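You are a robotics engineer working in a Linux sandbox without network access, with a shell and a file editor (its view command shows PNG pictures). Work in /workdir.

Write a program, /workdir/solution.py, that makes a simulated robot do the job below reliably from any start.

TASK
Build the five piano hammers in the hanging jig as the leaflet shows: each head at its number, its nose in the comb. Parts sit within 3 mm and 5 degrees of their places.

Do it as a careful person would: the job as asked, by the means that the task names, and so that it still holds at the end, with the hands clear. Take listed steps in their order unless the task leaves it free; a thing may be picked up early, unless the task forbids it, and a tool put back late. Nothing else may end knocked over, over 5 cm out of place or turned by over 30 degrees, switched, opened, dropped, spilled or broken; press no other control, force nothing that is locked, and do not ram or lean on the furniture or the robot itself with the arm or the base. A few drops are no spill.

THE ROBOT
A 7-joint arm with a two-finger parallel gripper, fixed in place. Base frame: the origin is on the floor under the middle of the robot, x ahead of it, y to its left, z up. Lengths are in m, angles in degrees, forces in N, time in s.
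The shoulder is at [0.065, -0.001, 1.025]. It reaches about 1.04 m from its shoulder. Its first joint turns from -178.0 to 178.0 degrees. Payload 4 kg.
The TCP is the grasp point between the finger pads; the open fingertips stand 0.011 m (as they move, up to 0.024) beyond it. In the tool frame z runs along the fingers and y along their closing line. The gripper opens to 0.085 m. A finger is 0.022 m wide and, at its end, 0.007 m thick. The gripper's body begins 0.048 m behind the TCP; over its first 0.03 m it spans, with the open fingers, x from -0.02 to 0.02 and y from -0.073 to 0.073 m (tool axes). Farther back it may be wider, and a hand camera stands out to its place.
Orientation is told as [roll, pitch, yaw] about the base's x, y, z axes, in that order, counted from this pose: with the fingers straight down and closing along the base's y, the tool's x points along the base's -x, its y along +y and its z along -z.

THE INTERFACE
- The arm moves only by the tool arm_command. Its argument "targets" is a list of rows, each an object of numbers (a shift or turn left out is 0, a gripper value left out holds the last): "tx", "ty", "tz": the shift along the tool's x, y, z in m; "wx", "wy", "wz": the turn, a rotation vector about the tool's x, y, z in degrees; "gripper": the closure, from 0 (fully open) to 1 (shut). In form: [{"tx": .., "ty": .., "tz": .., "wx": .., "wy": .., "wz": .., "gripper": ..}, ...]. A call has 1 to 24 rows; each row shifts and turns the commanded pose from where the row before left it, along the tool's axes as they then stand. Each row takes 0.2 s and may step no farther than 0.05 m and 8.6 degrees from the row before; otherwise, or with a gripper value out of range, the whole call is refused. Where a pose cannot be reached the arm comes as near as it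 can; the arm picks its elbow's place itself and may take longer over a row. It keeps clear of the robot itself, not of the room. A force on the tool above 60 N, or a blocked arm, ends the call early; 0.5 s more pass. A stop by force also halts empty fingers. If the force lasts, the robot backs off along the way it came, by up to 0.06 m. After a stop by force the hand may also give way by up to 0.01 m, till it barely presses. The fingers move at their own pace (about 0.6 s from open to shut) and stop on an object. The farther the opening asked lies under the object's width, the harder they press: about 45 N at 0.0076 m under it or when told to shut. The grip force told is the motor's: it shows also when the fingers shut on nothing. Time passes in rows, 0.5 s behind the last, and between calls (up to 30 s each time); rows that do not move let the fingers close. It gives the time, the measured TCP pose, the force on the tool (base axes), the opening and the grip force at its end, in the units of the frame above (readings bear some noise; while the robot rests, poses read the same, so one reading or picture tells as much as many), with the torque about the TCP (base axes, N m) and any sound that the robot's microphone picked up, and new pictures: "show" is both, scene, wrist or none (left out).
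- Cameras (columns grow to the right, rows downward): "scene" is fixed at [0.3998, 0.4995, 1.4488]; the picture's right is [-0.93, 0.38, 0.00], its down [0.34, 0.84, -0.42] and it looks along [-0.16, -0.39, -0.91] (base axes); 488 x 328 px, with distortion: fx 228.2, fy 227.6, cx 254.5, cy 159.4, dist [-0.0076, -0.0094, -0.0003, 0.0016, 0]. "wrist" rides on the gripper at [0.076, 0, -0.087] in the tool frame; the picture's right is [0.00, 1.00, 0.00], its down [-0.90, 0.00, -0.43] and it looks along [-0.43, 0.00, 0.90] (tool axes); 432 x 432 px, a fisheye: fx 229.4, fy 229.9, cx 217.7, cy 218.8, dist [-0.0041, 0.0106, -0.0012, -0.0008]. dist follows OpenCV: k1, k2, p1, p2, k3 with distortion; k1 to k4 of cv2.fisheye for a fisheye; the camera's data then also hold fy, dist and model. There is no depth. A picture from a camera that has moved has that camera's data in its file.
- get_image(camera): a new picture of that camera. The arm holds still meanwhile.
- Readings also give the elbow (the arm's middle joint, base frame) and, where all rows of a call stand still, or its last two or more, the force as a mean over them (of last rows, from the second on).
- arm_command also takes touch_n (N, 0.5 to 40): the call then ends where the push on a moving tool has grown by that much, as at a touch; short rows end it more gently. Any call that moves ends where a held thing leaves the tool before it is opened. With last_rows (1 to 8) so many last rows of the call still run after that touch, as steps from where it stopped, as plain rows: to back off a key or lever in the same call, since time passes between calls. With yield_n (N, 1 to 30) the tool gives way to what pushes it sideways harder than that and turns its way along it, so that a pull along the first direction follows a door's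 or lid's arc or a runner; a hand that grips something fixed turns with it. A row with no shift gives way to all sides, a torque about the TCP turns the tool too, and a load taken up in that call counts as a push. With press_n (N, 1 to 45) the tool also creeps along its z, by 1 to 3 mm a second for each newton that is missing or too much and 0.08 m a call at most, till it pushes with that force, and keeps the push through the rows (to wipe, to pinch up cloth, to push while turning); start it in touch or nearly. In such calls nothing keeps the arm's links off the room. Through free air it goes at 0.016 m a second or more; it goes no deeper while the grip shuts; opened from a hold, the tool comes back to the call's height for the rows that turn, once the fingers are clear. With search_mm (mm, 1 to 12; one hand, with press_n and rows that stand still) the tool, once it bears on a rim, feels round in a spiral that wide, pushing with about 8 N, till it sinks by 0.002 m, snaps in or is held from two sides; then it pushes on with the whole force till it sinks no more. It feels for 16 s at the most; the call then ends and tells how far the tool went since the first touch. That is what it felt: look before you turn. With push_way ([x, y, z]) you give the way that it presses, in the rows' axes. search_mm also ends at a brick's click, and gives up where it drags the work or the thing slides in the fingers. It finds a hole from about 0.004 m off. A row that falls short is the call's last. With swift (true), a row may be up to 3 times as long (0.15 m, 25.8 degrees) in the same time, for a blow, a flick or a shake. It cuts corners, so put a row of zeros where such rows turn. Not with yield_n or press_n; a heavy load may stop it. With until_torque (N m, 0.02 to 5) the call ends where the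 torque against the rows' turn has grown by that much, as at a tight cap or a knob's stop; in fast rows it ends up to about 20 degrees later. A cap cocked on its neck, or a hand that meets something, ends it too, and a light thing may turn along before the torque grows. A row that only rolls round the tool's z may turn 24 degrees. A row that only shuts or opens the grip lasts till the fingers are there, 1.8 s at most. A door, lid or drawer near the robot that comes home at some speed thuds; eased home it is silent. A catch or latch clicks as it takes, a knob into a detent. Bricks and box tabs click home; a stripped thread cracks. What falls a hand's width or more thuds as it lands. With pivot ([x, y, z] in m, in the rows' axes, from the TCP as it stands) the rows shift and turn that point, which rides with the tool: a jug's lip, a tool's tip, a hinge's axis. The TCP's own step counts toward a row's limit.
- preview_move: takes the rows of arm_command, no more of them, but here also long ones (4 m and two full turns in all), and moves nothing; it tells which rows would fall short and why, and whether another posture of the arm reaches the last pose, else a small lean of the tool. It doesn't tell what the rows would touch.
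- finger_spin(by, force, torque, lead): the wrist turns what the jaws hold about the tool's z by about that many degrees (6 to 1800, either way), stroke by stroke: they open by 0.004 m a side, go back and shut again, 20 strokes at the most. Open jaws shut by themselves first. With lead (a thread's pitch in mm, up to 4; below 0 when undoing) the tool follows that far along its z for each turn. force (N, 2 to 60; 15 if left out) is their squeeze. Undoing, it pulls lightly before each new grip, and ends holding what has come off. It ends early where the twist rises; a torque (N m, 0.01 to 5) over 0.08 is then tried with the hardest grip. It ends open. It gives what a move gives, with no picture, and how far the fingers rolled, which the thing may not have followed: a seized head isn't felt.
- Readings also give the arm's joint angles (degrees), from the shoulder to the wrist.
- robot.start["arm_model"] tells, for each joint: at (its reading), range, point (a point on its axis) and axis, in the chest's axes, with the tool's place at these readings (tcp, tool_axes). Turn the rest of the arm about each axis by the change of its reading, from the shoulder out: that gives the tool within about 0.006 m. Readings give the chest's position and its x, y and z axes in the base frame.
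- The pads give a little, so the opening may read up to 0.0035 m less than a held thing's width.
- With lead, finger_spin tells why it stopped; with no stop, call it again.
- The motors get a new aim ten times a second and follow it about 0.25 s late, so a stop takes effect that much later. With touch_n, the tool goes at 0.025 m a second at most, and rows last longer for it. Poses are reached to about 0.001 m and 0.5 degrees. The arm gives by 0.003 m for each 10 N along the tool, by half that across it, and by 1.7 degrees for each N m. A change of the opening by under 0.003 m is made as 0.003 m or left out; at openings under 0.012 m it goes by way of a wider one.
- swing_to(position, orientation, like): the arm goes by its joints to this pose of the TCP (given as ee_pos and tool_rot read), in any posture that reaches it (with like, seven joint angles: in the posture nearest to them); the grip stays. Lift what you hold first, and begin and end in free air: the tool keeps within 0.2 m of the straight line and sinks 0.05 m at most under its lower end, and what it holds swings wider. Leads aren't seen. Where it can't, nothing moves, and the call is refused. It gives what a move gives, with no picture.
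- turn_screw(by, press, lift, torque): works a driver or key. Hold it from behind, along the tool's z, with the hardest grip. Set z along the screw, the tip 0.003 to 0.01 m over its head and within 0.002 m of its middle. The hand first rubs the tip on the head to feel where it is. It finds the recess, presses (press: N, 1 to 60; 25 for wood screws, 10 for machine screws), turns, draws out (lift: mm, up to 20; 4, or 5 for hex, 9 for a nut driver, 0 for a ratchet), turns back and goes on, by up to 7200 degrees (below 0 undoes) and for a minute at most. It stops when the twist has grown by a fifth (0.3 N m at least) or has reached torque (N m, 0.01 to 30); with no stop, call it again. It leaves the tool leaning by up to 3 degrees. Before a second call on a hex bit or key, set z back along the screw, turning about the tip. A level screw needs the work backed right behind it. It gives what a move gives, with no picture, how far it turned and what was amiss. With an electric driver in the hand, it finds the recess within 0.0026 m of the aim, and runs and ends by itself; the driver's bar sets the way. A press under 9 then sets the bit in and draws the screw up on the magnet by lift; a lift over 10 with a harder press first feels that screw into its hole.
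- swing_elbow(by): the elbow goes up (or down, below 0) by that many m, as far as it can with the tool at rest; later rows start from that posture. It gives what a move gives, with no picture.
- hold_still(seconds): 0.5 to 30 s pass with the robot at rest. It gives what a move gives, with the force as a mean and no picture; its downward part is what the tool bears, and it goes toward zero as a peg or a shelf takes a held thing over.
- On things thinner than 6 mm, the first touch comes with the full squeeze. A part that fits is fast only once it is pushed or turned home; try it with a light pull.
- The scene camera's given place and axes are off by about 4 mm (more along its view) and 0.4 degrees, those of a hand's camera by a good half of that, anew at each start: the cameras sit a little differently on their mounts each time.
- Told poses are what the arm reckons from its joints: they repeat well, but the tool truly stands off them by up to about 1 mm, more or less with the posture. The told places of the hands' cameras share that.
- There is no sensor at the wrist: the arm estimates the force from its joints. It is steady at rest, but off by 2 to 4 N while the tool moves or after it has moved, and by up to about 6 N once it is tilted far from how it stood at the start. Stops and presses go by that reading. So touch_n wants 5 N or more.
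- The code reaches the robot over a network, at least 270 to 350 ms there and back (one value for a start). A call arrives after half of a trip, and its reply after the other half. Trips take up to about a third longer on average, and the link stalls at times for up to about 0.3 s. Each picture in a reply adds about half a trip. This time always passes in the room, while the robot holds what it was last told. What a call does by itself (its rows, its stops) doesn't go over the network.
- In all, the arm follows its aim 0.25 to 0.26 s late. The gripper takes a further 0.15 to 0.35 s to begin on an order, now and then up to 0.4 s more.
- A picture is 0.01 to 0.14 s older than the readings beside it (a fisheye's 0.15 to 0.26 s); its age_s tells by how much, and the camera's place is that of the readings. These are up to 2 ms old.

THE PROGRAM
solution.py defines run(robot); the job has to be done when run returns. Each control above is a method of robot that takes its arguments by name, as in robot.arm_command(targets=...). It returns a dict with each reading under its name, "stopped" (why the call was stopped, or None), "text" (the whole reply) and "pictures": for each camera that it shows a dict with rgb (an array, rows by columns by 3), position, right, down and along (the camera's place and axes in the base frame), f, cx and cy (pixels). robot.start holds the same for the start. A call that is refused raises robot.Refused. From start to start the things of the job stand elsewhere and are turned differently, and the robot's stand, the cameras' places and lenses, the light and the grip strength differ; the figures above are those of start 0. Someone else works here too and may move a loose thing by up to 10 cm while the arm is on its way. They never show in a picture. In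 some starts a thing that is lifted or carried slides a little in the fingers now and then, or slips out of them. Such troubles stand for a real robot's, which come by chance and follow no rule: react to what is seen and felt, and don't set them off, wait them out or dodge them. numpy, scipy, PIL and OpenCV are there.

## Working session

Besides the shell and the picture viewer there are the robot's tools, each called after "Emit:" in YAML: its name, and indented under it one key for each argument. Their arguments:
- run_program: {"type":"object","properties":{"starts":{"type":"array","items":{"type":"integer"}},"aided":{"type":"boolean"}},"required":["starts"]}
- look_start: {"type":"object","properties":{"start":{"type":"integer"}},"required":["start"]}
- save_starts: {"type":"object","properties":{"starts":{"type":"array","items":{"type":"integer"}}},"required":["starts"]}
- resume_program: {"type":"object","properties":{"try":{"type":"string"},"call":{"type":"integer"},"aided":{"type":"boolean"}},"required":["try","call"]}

Start 0 reads:
t: 0.0
ee_pos: [0.1574, 0.4323, 1.0736]
tool_rot: [0.0, 0.0, 0.0]
wrist_force: [0.0, 0.0, 0.0]
ft_torque: [0.0, 0.0, 0.0]
grip_width: 0.0851
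grip_force: 0.0
joint angles: [78.7, 18.1, 2.3, 79.5, -0.7, 82.4, 103.5]
elbow: [0.0908, 0.1272, 1.4249]
chest position: [0.0001, -0.0, 1.0246]
chest axes: [[1.0, 0.0004, 0.0], [-0.0004, 1.0, 0.0], [0.0, 0.0, 1.0]]
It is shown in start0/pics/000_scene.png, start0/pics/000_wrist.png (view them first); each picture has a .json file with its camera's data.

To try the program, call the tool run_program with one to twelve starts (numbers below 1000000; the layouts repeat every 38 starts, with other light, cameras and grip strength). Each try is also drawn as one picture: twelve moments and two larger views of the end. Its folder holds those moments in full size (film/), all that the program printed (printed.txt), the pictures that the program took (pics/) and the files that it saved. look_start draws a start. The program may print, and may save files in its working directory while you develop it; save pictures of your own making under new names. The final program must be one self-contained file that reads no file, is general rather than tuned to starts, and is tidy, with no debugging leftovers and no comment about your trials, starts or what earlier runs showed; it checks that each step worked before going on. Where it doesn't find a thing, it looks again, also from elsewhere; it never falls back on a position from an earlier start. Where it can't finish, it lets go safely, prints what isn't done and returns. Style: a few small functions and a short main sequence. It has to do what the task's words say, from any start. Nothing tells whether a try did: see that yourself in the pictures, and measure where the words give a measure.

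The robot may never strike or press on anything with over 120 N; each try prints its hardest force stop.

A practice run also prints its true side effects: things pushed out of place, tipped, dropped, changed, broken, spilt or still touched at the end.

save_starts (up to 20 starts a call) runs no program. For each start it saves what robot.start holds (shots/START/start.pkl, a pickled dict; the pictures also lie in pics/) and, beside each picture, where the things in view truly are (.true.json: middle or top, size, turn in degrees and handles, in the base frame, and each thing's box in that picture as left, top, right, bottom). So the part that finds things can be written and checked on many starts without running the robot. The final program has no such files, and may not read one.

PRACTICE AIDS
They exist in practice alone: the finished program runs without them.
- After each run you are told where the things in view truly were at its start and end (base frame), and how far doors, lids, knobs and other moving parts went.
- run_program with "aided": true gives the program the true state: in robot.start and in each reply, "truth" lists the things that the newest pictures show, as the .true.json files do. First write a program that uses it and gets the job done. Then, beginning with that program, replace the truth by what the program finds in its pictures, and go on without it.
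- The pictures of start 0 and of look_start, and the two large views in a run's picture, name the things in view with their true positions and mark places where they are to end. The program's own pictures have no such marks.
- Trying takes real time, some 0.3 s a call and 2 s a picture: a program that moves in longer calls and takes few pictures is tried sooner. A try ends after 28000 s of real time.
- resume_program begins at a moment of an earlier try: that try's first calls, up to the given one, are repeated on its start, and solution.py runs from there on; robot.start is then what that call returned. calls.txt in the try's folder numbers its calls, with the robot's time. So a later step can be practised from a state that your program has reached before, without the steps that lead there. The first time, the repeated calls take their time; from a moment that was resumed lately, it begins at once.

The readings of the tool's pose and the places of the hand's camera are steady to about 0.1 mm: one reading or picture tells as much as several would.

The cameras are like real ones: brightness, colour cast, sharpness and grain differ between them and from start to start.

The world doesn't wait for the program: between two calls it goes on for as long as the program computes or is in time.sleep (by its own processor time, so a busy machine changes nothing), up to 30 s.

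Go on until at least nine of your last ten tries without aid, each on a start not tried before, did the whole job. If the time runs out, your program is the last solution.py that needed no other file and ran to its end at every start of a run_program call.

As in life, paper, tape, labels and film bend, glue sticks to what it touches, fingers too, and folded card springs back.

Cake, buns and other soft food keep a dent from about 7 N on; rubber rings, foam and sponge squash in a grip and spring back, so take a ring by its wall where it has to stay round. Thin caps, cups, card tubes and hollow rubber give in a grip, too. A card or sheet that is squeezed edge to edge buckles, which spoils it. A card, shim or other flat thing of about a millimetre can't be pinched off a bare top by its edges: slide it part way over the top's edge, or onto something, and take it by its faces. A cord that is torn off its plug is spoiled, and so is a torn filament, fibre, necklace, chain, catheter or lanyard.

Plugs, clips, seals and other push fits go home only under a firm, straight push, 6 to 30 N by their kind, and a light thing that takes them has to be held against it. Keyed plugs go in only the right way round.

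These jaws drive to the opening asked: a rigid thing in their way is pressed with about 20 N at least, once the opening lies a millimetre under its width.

```bash
cd /workdir; ls -laR . | head -50; cat start0/pics/*.json; nproc; free -g; python3 -c "import cv2, numpy, scipy; print(cv2.__version__, numpy.__version__, scipy.__version__)"
```

```text
.:
total 16
drwxr-xr-x  4 agent agent 4096 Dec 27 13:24 .
drwxr-xr-x 22 root  root  4096 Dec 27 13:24 ..
drwxr-xr-x  2 agent agent 4096 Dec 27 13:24 pics
drwxr-xr-x  3 agent agent 4096 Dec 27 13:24 start0

./pics:
total 8
drwxr-xr-x 2 agent agent 4096 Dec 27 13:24 .
drwxr-xr-x 4 agent agent 4096 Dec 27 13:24 ..

./start0:
total 12
drwxr-xr-x 3 agent agent 4096 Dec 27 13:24 .
drwxr-xr-x 4 agent agent 4096 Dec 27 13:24 ..
drwxr-xr-x 2 agent agent 4096 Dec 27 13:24 pics

./start0/pics:
total 580
drwxr-xr-x 2 agent agent   4096 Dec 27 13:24 .
drwxr-xr-x 3 agent agent   4096 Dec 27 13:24 ..
-rw-r--r-- 1 agent agent    278 Jan  1  1970 000_scene.json
-rw-r--r-- 1 agent agent 267126 Jan  1  1970 000_scene.png
-rw-r--r-- 1 agent agent    270 Jan  1  1970 000_wrist.json
-rw-r--r-- 1 agent agent 307052 Jan  1  1970 000_wrist.png
{"position": [0.3998, 0.4995, 1.4488], "right": [-0.9267, 0.3757, 0.0], "down": [0.3405, 0.8398, -0.4228], "along": [-0.1588, -0.3918, -0.9062], "f": 228.2, "cx": 254.5, "cy": 159.4, "fy": 227.6, "dist": [-0.0076, -0.0094, -0.0003, 0.0016, 0], "model": "radial", "age_s": 0.036}{"position": [0.0816, 0.4317, 1.1607], "right": [0.0002, 1.0, 0.0001], "down": [0.9026, -0.0003, 0.4304], "along": [0.4304, 0.0, -0.9026], "f": 229.4, "cx": 217.7, "cy": 218.8, "fy": 229.9, "dist": [-0.0041, 0.0106, -0.0012, -0.0008], "model": "fisheye", "age_s": 0.222}2
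               total        used        free      shared  buff/cache   available
Mem:               3           0           3           0           0           3
Swap:              0           0           0
4.12.0 2.3.5 1.16.1
```

View /workdir/start0/pics/000_scene.png

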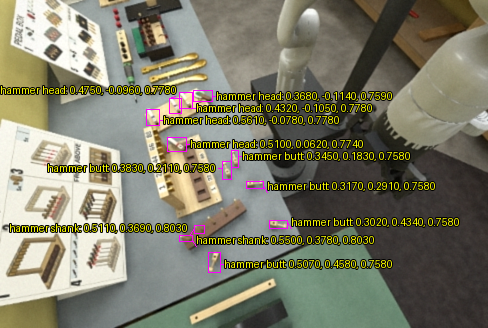

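View /workdir/start0/pics/000_wrist.png

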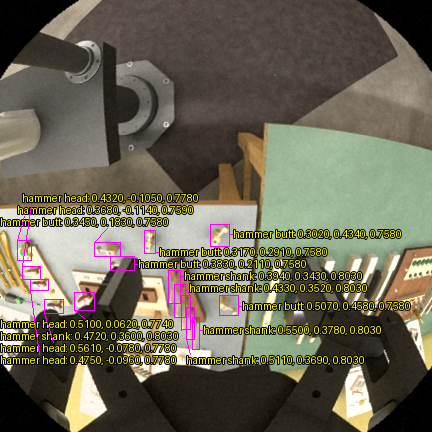

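Emit:
save_starts:
  starts: [0,1,2,3,4,5,6,7,8,9,10,11,12,13,14,15,16,17,18,19]

```text
shots/0: start.pkl, pics/000_scene.true.json, pics/000_wrist.true.json
shots/1: start.pkl, pics/000_scene.true.json, pics/000_wrist.true.json
shots/2: start.pkl, pics/000_scene.true.json, pics/000_wrist.true.json
shots/3: start.pkl, pics/000_scene.true.json, pics/000_wrist.true.json
shots/4: start.pkl, pics/000_scene.true.json, pics/000_wrist.true.json
shots/5: start.pkl, pics/000_scene.true.json, pics/000_wrist.true.json
shots/6: start.pkl, pics/000_scene.true.json, pics/000_wrist.true.json
shots/7: start.pkl, pics/000_scene.true.json, pics/000_wrist.true.json
shots/8: start.pkl, pics/000_scene.true.json, pics/000_wrist.true.json
shots/9: start.pkl, pics/000_scene.true.json, pics/000_wrist.true.json
shots/10: start.pkl, pics/000_scene.true.json, pics/000_wrist.true.json
shots/11: start.pkl, pics/000_scene.true.json, pics/000_wrist.true.json
shots/12: start.pkl, pics/000_scene.true.json, pics/000_wrist.true.json
shots/13: start.pkl, pics/000_scene.true.json, pics/000_wrist.true.json
shots/14: start.pkl, pics/000_scene.true.json, pics/000_wrist.true.json
shots/15: start.pkl, pics/000_scene.true.json, pics/000_wrist.true.json
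shots/16: start.pkl, pics/000_scene.true.json, pics/000_wrist.true.json
shots/17: start.pkl, pics/000_scene.true.json, pics/000_wrist.true.json
shots/18: start.pkl, pics/000_scene.true.json, pics/000_wrist.true.json
shots/19: start.pkl, pics/000_scene.true.json, pics/000_wrist.true.json
```

Emit:
look_start:
  start: 1

```text
t: 0.0
ee_pos: [0.3757, -0.0142, 1.1564]
tool_rot: [0.1, 0.0, 0.0]
wrist_force: [0.0, 0.0, 0.0]
ft_torque: [0.0, 0.0, 0.0]
grip_width: 0.0852
grip_force: 0.0
joint angles: [108.4, -31.8, 66.7, 87.4, 30.0, 104.2, 142.8]
elbow: [0.1369, -0.203, 1.3849]
chest position: [-0.0002, 0.0001, 1.0248]
chest axes: [[1.0, 0.0004, 0.0], [-0.0004, 1.0, 0.0], [0.0, 0.0, 1.0]]
pictures: runs/002_start1/pics/000_scene.png, runs/002_start1/pics/000_wrist.png
```

```bash
cd /workdir; ls -R shots/0 runs; cat shots/0/pics/000_scene.true.json; echo; cat shots/0/pics/000_wrist.true.json; python3 -c "
import pickle
d=pickle.load(open('shots/0/start.pkl','rb'))
for k,v in d.items():
    if k=='pictures':
        for c,p in v.items(): print(c,{a:(b.shape if a=='rgb' else b) for a,b in p.items()})
    else: print(k,v)
"
```

```text
runs:
002_start1

runs/002_start1:
pics

runs/002_start1/pics:
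000_scene.json
000_scene.png
000_wrist.json
000_wrist.png

shots/0:
pics
start.pkl

shots/0/pics:
000_scene.json
000_scene.png
000_scene.true.json
000_wrist.json
000_wrist.png
000_wrist.true.json
{"time_s": 0.0, "things": [{"name": "hammer butt", "centre": [0.345, 0.183, 0.758], "size": [0.012, 0.048, 0.036], "yaw": -6.0, "tilt": 0, "foot_top_z": [0.74, 0.776], "box": [231, 150, 238, 167]}, {"name": "hammer shank", "centre": [0.394, 0.343, 0.803], "size": [0.006, 0.006, 0.115], "yaw": -77.0, "tilt": 0, "foot_top_z": [0.746, 0.861]}, {"name": "hammer head", "centre": [0.51, 0.062, 0.774], "size": [0.011, 0.077, 0.04], "yaw": -147.0, "tilt": 9, "foot_top_z": [0.75, 0.797], "box": [167, 137, 186, 151]}, {"name": "hammer butt", "centre": [0.317, 0.291, 0.758], "size": [0.012, 0.048, 0.036], "yaw": -108.0, "tilt": 0, "foot_top_z": [0.74, 0.776], "box": [246, 181, 263, 188]}, {"name": "hammer shank", "centre": [0.433, 0.352, 0.803], "size": [0.006, 0.006, 0.115], "yaw": -77.0, "tilt": 0, "foot_top_z": [0.746, 0.861]}, {"name": "hammer head", "centre": [0.368, -0.114, 0.759], "size": [0.011, 0.077, 0.034], "yaw": 118.0, "tilt": 90, "foot_top_z": [0.754, 0.765], "box": [193, 90, 212, 101]}, {"name": "hammer butt", "centre": [0.302, 0.434, 0.758], "size": [0.012, 0.048, 0.036], "yaw": -126.0, "tilt": 0, "foot_top_z": [0.74, 0.776], "box": [269, 220, 287, 228]}, {"name": "hammer shank", "centre": [0.472, 0.36, 0.803], "size": [0.006, 0.006, 0.115], "yaw": -77.0, "tilt": 0, "foot_top_z": [0.746, 0.861]}, {"name": "hammer head", "centre": [0.561, -0.078, 0.778], "size": [0.011, 0.077, 0.028], "yaw": -168.0, "tilt": 3, "foot_top_z": [0.762, 0.794], "box": [146, 109, 159, 125]}, {"name": "hammer butt", "centre": [0.507, 0.458, 0.758], "size": [0.012, 0.048, 0.036], "yaw": 141.0, "tilt":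 0, "foot_top_z": [0.74, 0.776], "box": [208, 252, 220, 272]}, {"name": "hammer shank", "centre": [0.511, 0.369, 0.803], "size": [0.006, 0.006, 0.115], "yaw": -77.0, "tilt": 0, "foot_top_z": [0.746, 0.861], "box": [194, 225, 204, 233]}, {"name": "hammer head", "centre": [0.432, -0.105, 0.778], "size": [0.011, 0.077, 0.022], "yaw": -168.0, "tilt": 3, "foot_top_z": [0.765, 0.791], "box": [179, 92, 192, 108]}, {"name": "hammer butt", "centre": [0.383, 0.211, 0.758], "size": [0.012, 0.048, 0.036], "yaw": 0.0, "tilt": 0, "foot_top_z": [0.74, 0.776], "box": [222, 161, 231, 179]}, {"name": "hammer shank", "centre": [0.55, 0.378, 0.803], "size": [0.006, 0.006, 0.115], "yaw": -77.0, "tilt": 0, "foot_top_z": [0.746, 0.861], "box": [179, 235, 192, 241]}, {"name": "hammer head", "centre": [0.475, -0.096, 0.778], "size": [0.011, 0.077, 0.017], "yaw": -168.0, "tilt": 3, "foot_top_z": [0.768, 0.789], "box": [169, 98, 181, 113]}]}
{"time_s": 0.0, "things": [{"name": "hammer butt", "centre": [0.345, 0.183, 0.758], "size": [0.012, 0.048, 0.036], "yaw": -6.0, "tilt": 0, "foot_top_z": [0.74, 0.776], "box": [94, 242, 120, 256]}, {"name": "hammer shank", "centre": [0.394, 0.343, 0.803], "size": [0.006, 0.006, 0.115], "yaw": -77.0, "tilt": 0, "foot_top_z": [0.746, 0.861], "box": [168, 270, 180, 303]}, {"name": "hammer head", "centre": [0.51, 0.062, 0.774], "size": [0.011, 0.077, 0.04], "yaw": -147.0, "tilt": 9, "foot_top_z": [0.75, 0.797], "box": [74, 292, 94, 310]}, {"name": "hammer butt", "centre": [0.317, 0.291, 0.758], "size": [0.012, 0.048, 0.036], "yaw": -108.0, "tilt": 0, "foot_top_z": [0.74, 0.776], "box": [144, 230, 155, 253]}, {"name": "hammer shank", "centre": [0.433, 0.352, 0.803], "size": [0.006, 0.006, 0.115], "yaw": -77.0, "tilt": 0, "foot_top_z": [0.746, 0.861], "box": [174, 284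, 185, 317]}, {"name": "hammer head", "centre": [0.368, -0.114, 0.759], "size": [0.011, 0.077, 0.034], "yaw": 118.0, "tilt": 90, "foot_top_z": [0.754, 0.765], "box": [17, 240, 31, 260]}, {"name": "hammer butt", "centre": [0.302, 0.434, 0.758], "size": [0.012, 0.048, 0.036], "yaw": -126.0, "tilt": 0, "foot_top_z": [0.74, 0.776], "box": [210, 224, 229, 246]}, {"name": "hammer shank", "centre": [0.472, 0.36, 0.803], "size": [0.006, 0.006, 0.115], "yaw": -77.0, "tilt": 0, "foot_top_z": [0.746, 0.861], "box": [181, 295, 190, 329]}, {"name": "hammer head", "centre": [0.561, -0.078, 0.778], "size": [0.011, 0.077, 0.028], "yaw": -168.0, "tilt": 3, "foot_top_z": [0.762, 0.794], "box": [44, 299, 63, 313]}, {"name": "hammer butt", "centre": [0.507, 0.458, 0.758], "size": [0.012, 0.048, 0.036], "yaw": 141.0, "tilt": 0, "foot_top_z": [0.74, 0.776], "box": [219, 295, 238, 315]}, {"name": "hammer shank", "centre": [0.511, 0.369, 0.803], "size": [0.006, 0.006, 0.115], "yaw": -77.0, "tilt": 0, "foot_top_z": [0.746, 0.861], "box": [186, 307, 194, 339]}, {"name": "hammer head", "centre": [0.432, -0.105, 0.778], "size": [0.011, 0.077, 0.022], "yaw": -168.0, "tilt": 3, "foot_top_z": [0.765, 0.791], "box": [22, 266, 40, 279]}, {"name": "hammer butt", "centre": [0.383, 0.211, 0.758], "size": [0.012, 0.048, 0.036], "yaw": 0.0, "tilt": 0, "foot_top_z": [0.74, 0.776], "box": [110, 256, 134, 270]}, {"name": "hammer shank", "centre": [0.55, 0.378, 0.803], "size": [0.006, 0.006, 0.115], "yaw": -77.0, "tilt": 0, "foot_top_z": [0.746, 0.861], "box": [192, 317, 199, 349]}, {"name": "hammer head", "centre": [0.475, -0.096, 0.778], "size": [0.011, 0.077, 0.017], "yaw": -168.0, "tilt": 3, "foot_top_z": [0.768, 0.789], "box": [30, 279, 48, 290]}]}stopped None
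text t: 0.0
ee_pos: [0.1574, 0.4323, 1.0736]
tool_rot: [0.0, 0.0, 0.0]
wrist_force: [0.0, 0.0, 0.0]
ft_torque: [0.0, 0.0, 0.0]
grip_width: 0.0851
grip_force: 0.0
joint angles: [78.7, 18.1, 2.3, 79.5, -0.7, 82.4, 103.5]
elbow: [0.0908, 0.1272, 1.4249]
chest position: [0.0001, -0.0, 1.0246]
chest axes: [[1.0, 0.0004, 0.0], [-0.0004, 1.0, 0.0], [0.0, 0.0, 1.0]]
t 0.0
ee_pos [0.1574, 0.4323, 1.0736]
tool_rot [0.0, 0.0, 0.0]
wrist_force [0.0, 0.0, 0.0]
ft_torque [0.0, 0.0, 0.0]
grip_width 0.0851
grip_force 0.0
joint angles [78.7, 18.1, 2.3, 79.5, -0.7, 82.4, 103.5]
elbow [0.0908, 0.1272, 1.4249]
chest position [0.0001, -0.0, 1.0246]
chest axes [[1.0, 0.0004, 0.0], [-0.0004, 1.0, 0.0], [0.0, 0.0, 1.0]]
scene {'position': array([0.3998, 0.4995, 1.4488]), 'right': array([-0.9267,  0.3757,  0.    ]), 'down': array([ 0.3405,  0.8398, -0.4228]), 'along': array([-0.1588, -0.3918, -0.9062]), 'f': 228.2, 'cx': 254.5, 'cy': 159.4, 'fy': 227.6, 'dist': array([-0.0076, -0.0094, -0.0003,  0.0016,  0.    ]), 'model': 'radial', 'age_s': 0.036, 'rgb': (328, 488, 3)}
wrist {'position': array([0.0816, 0.4317, 1.1607]), 'right': array([2.e-04, 1.e+00, 1.e-04]), 'down': array([ 9.026e-01, -3.000e-04,  4.304e-01]), 'along': array([ 0.4304,  0.    , -0.9026]), 'f': 229.4, 'cx': 217.7, 'cy': 218.8, 'fy': 229.9, 'dist': array([-0.0041,  0.0106, -0.0012, -0.0008]), 'model': 'fisheye', 'age_s': 0.222, 'rgb': (432, 432, 3)}
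arm_model {'at': [78.72, 18.1, 2.28, 79.45, -0.71, 82.42, 103.48], 'range': [[-175.0, 175.0], [-126.0, 126.0], [-175.0, 175.0], [2.0, 145.0], [-175.0, 175.0], [-117.0, 117.0], [-175.0, 175.0]], 'point': [[0.06, 0.0, -0.1284], [0.0653, -0.0011, 0.0], [0.0843, 0.0618, 0.2], [0.0909, 0.1274, 0.3999], [0.133, 0.3298, 0.3724], [0.1575, 0.4319, 0.3585], [0.1573, 0.4321, 0.1911]], 'axis': [[0.0, 0.0, 1.0], [-0.9807, 0.1956, 0.0], [-0.0608, -0.3047, -0.9505], [-0.9725, 0.2324, -0.0123], [-0.232, -0.9638, 0.1312], [-0.9722, 0.234, -0.0001], [-0.0002, -0.0008, 1.0]], 'slides': [False, False, False, False, False, False, False], 'tcp': [0.1574, 0.4322, 0.049], 'tool_axes': [[-1.0, 0.0009, -0.0002], [0.0009, 1.0, 0.0008], [0.0002, 0.0008, -1.0]]}
```

View /workdir/runs/002_start1/pics/000_scene.png

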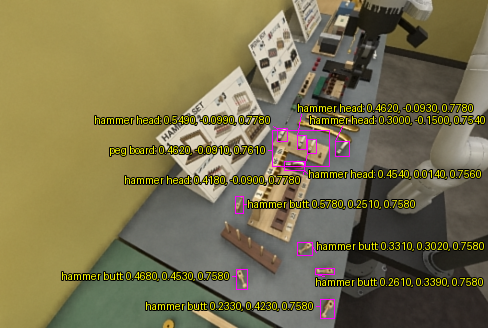

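View /workdir/runs/002_start1/pics/000_wrist.png

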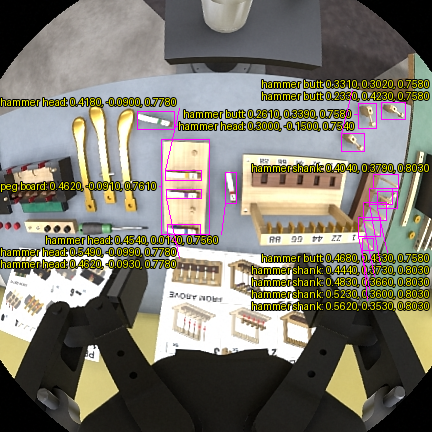

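```bash
cd /workdir; mkdir -p v; cat > up.py <<'E'
import sys,cv2
def up(src,dst,s=3,box=None,rot=0):
    im=cv2.imread(src)
    if box: im=im[box[1]:box[3],box[0]:box[2]]
    im=cv2.resize(im,None,fx=s,fy=s,interpolation=cv2.INTER_CUBIC)
    if rot==180: im=im[::-1,::-1]
    cv2.imwrite(dst,im)
if __name__=='__main__':
    a=sys.argv
    up(a[1],a[2],float(a[3]),[int(x) for x in a[4:8]] if len(a)>7 else None,int(a[8]) if len(a)>8 else 0)
E
python3 up.py shots/0/pics/000_scene.png v/a.png 3; python3 up.py shots/1/pics/000_wrist.png v/b.png 3 0 0 432 432 180
python3 - <<'E'
import cv2,numpy as np
ims=[cv2.imread(f'/workdir/shots/{i}/pics/000_scene.png') for i in range(20)]
print([i.shape for i in ims])
ims=[cv2.resize(i,(488,328)) for i in ims]
cv2.imwrite('/workdir/v/c.png',np.vstack([np.hstack(ims[r*4:r*4+4]) for r in range(5)]))
E
```

```text
[(328, 488, 3), (328, 488, 3), (328, 488, 3), (328, 488, 3), (328, 488, 3), (328, 488, 3), (328, 488, 3), (328, 488, 3), (328, 488, 3), (328, 488, 3), (328, 488, 3), (328, 488, 3), (328, 488, 3), (328, 488, 3), (328, 488, 3), (328, 488, 3), (328, 488, 3), (328, 488, 3), (328, 488, 3), (328, 488, 3)]
```

View /workdir/v/a.png

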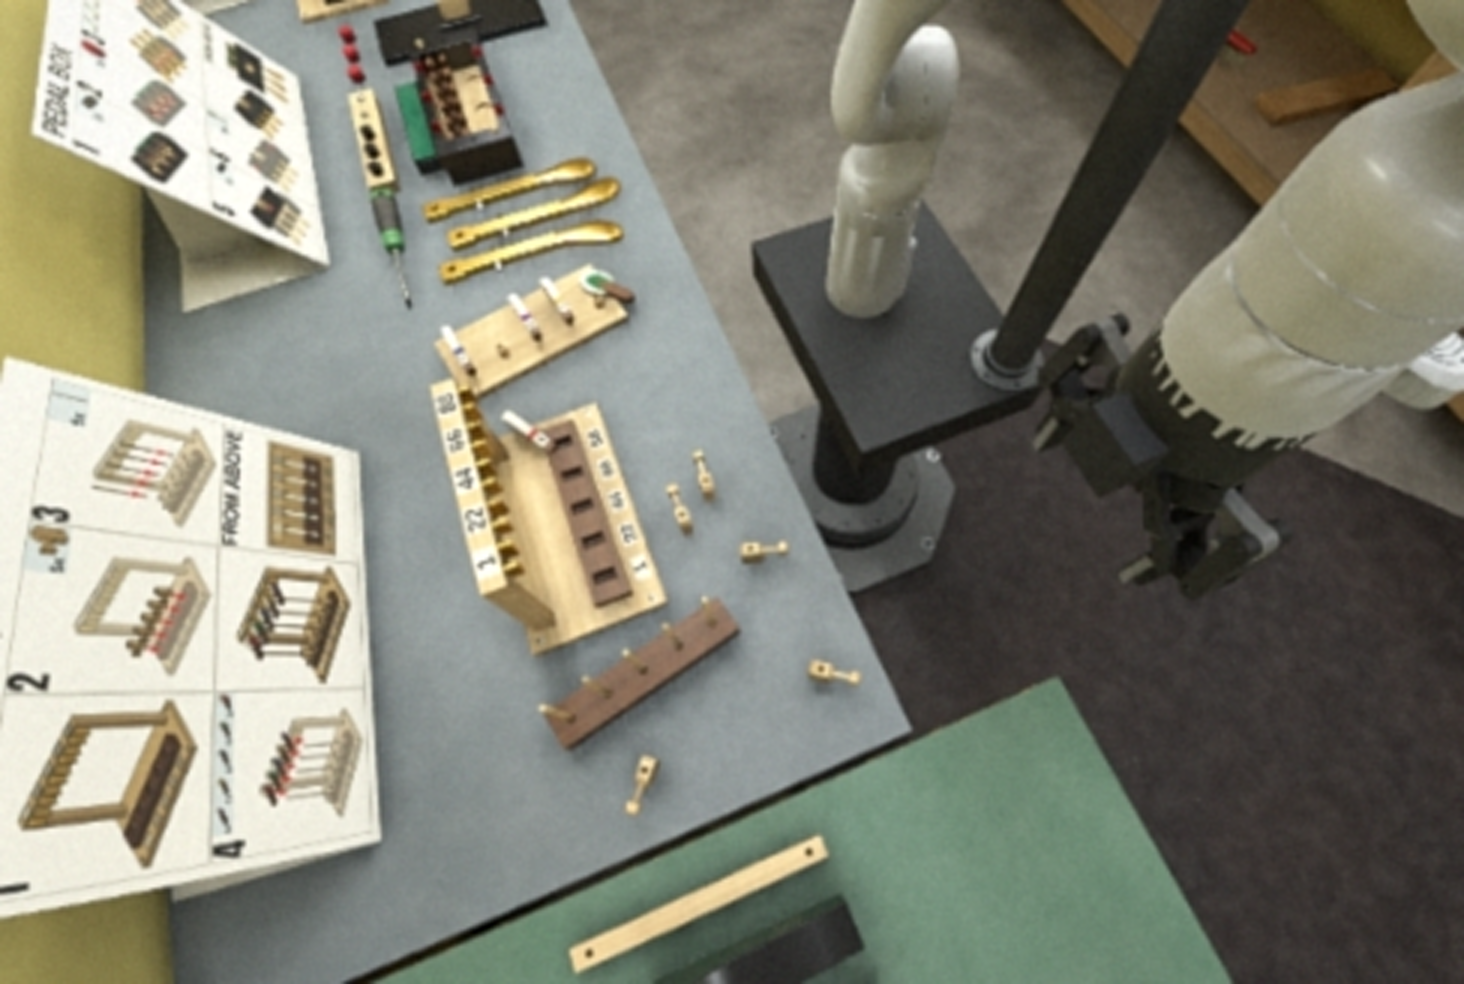

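View /workdir/v/b.png

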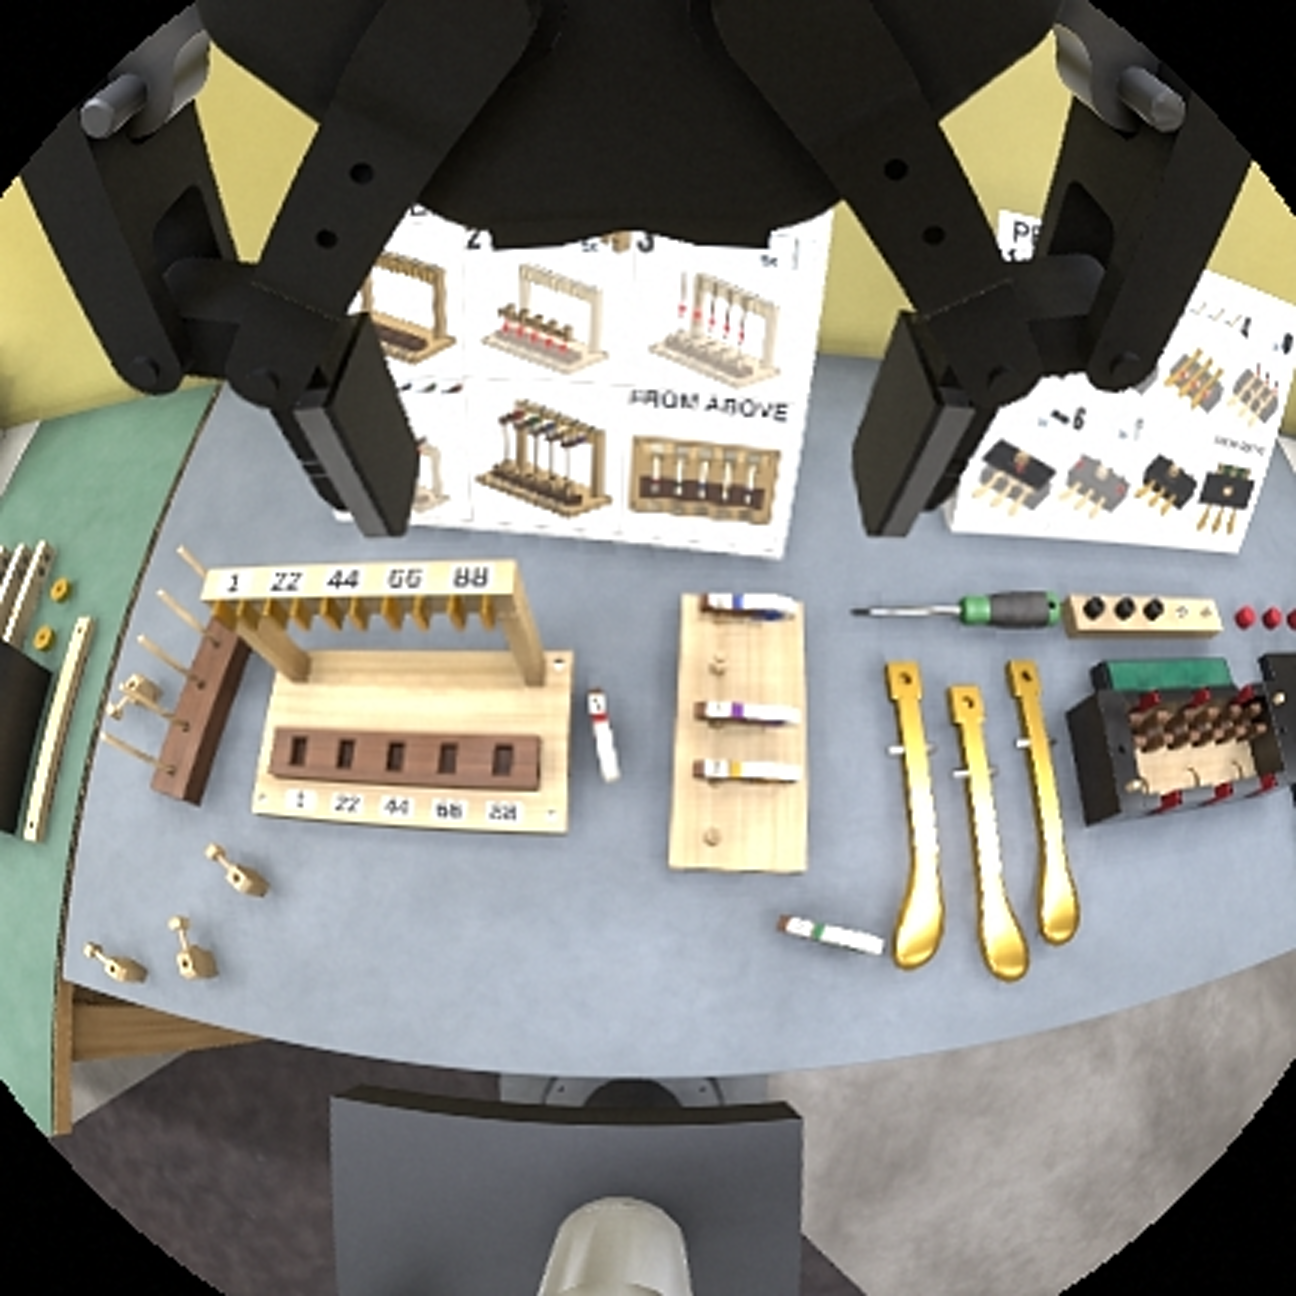

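View /workdir/v/c.png

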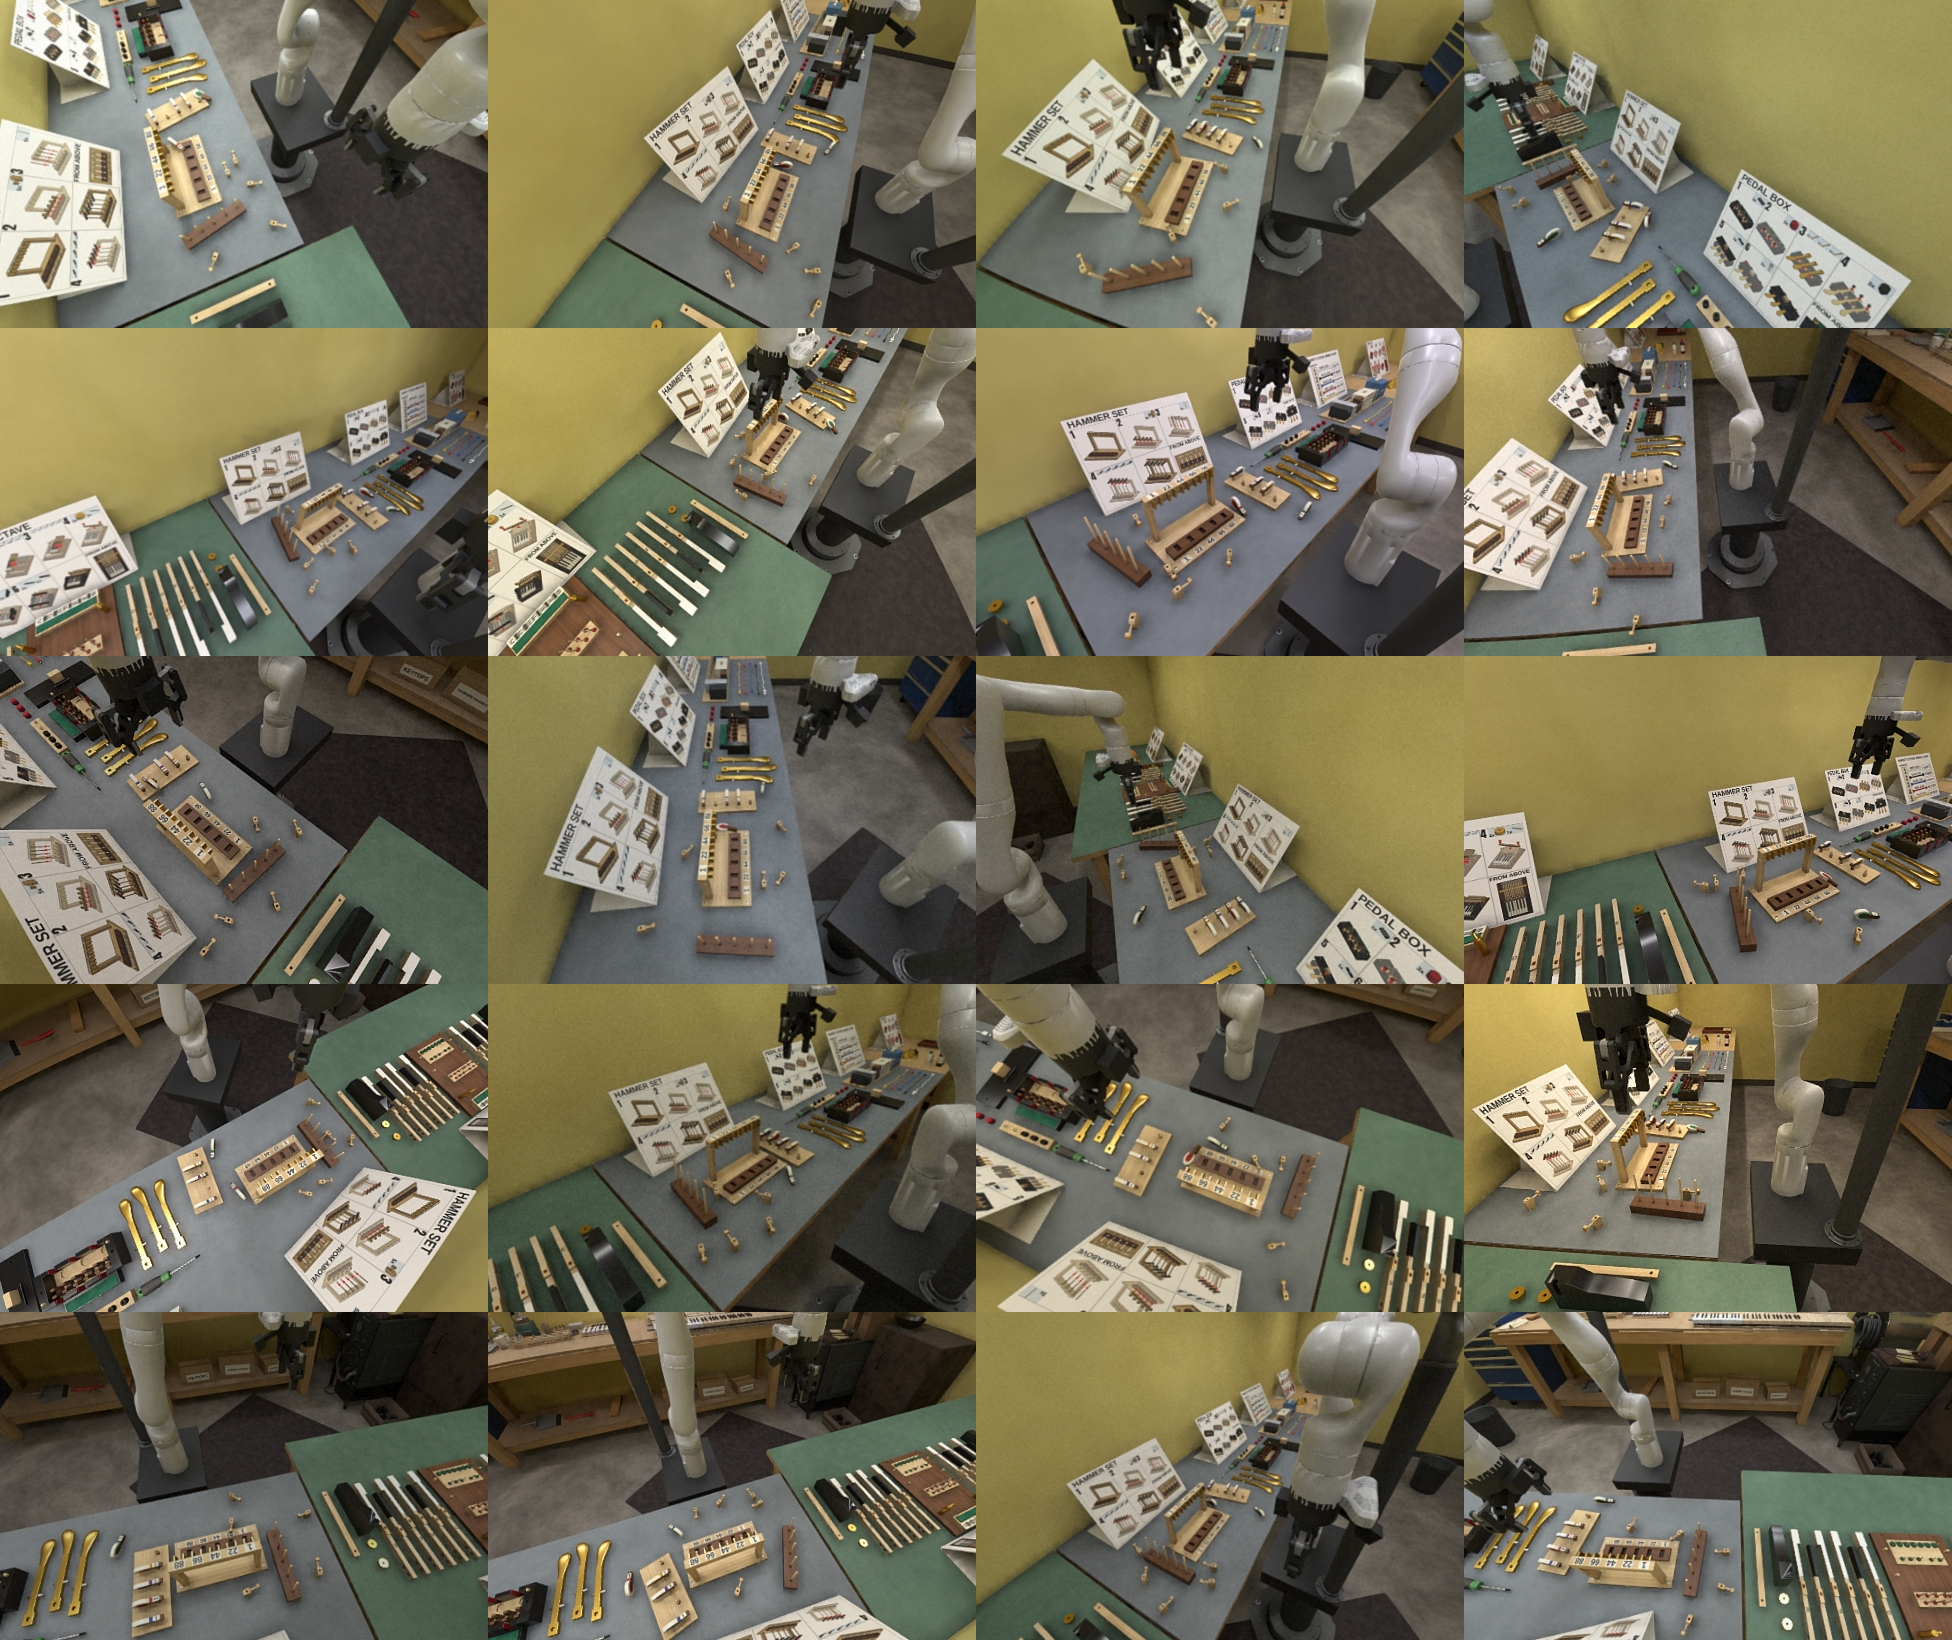

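Emit:
save_starts:
  starts: [20,21,22,23,24,25,26,27,28,29,30,31,32,33,34,35,36,37]

```text
shots/20: start.pkl, pics/000_scene.true.json, pics/000_wrist.true.json
shots/21: start.pkl, pics/000_scene.true.json, pics/000_wrist.true.json
shots/22: start.pkl, pics/000_scene.true.json, pics/000_wrist.true.json
shots/23: start.pkl, pics/000_scene.true.json, pics/000_wrist.true.json
shots/24: start.pkl, pics/000_scene.true.json, pics/000_wrist.true.json
shots/25: start.pkl, pics/000_scene.true.json, pics/000_wrist.true.json
shots/26: start.pkl, pics/000_scene.true.json, pics/000_wrist.true.json
shots/27: start.pkl, pics/000_scene.true.json, pics/000_wrist.true.json
shots/28: start.pkl, pics/000_scene.true.json, pics/000_wrist.true.json
shots/29: start.pkl, pics/000_scene.true.json, pics/000_wrist.true.json
shots/30: start.pkl, pics/000_scene.true.json, pics/000_wrist.true.json
shots/31: start.pkl, pics/000_scene.true.json, pics/000_wrist.true.json
shots/32: start.pkl, pics/000_scene.true.json, pics/000_wrist.true.json
shots/33: start.pkl, pics/000_scene.true.json, pics/000_wrist.true.json
shots/34: start.pkl, pics/000_scene.true.json, pics/000_wrist.true.json
shots/35: start.pkl, pics/000_scene.true.json, pics/000_wrist.true.json
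shots/36: start.pkl, pics/000_scene.true.json, pics/000_wrist.true.json
shots/37: start.pkl, pics/000_scene.true.json, pics/000_wrist.true.json
```

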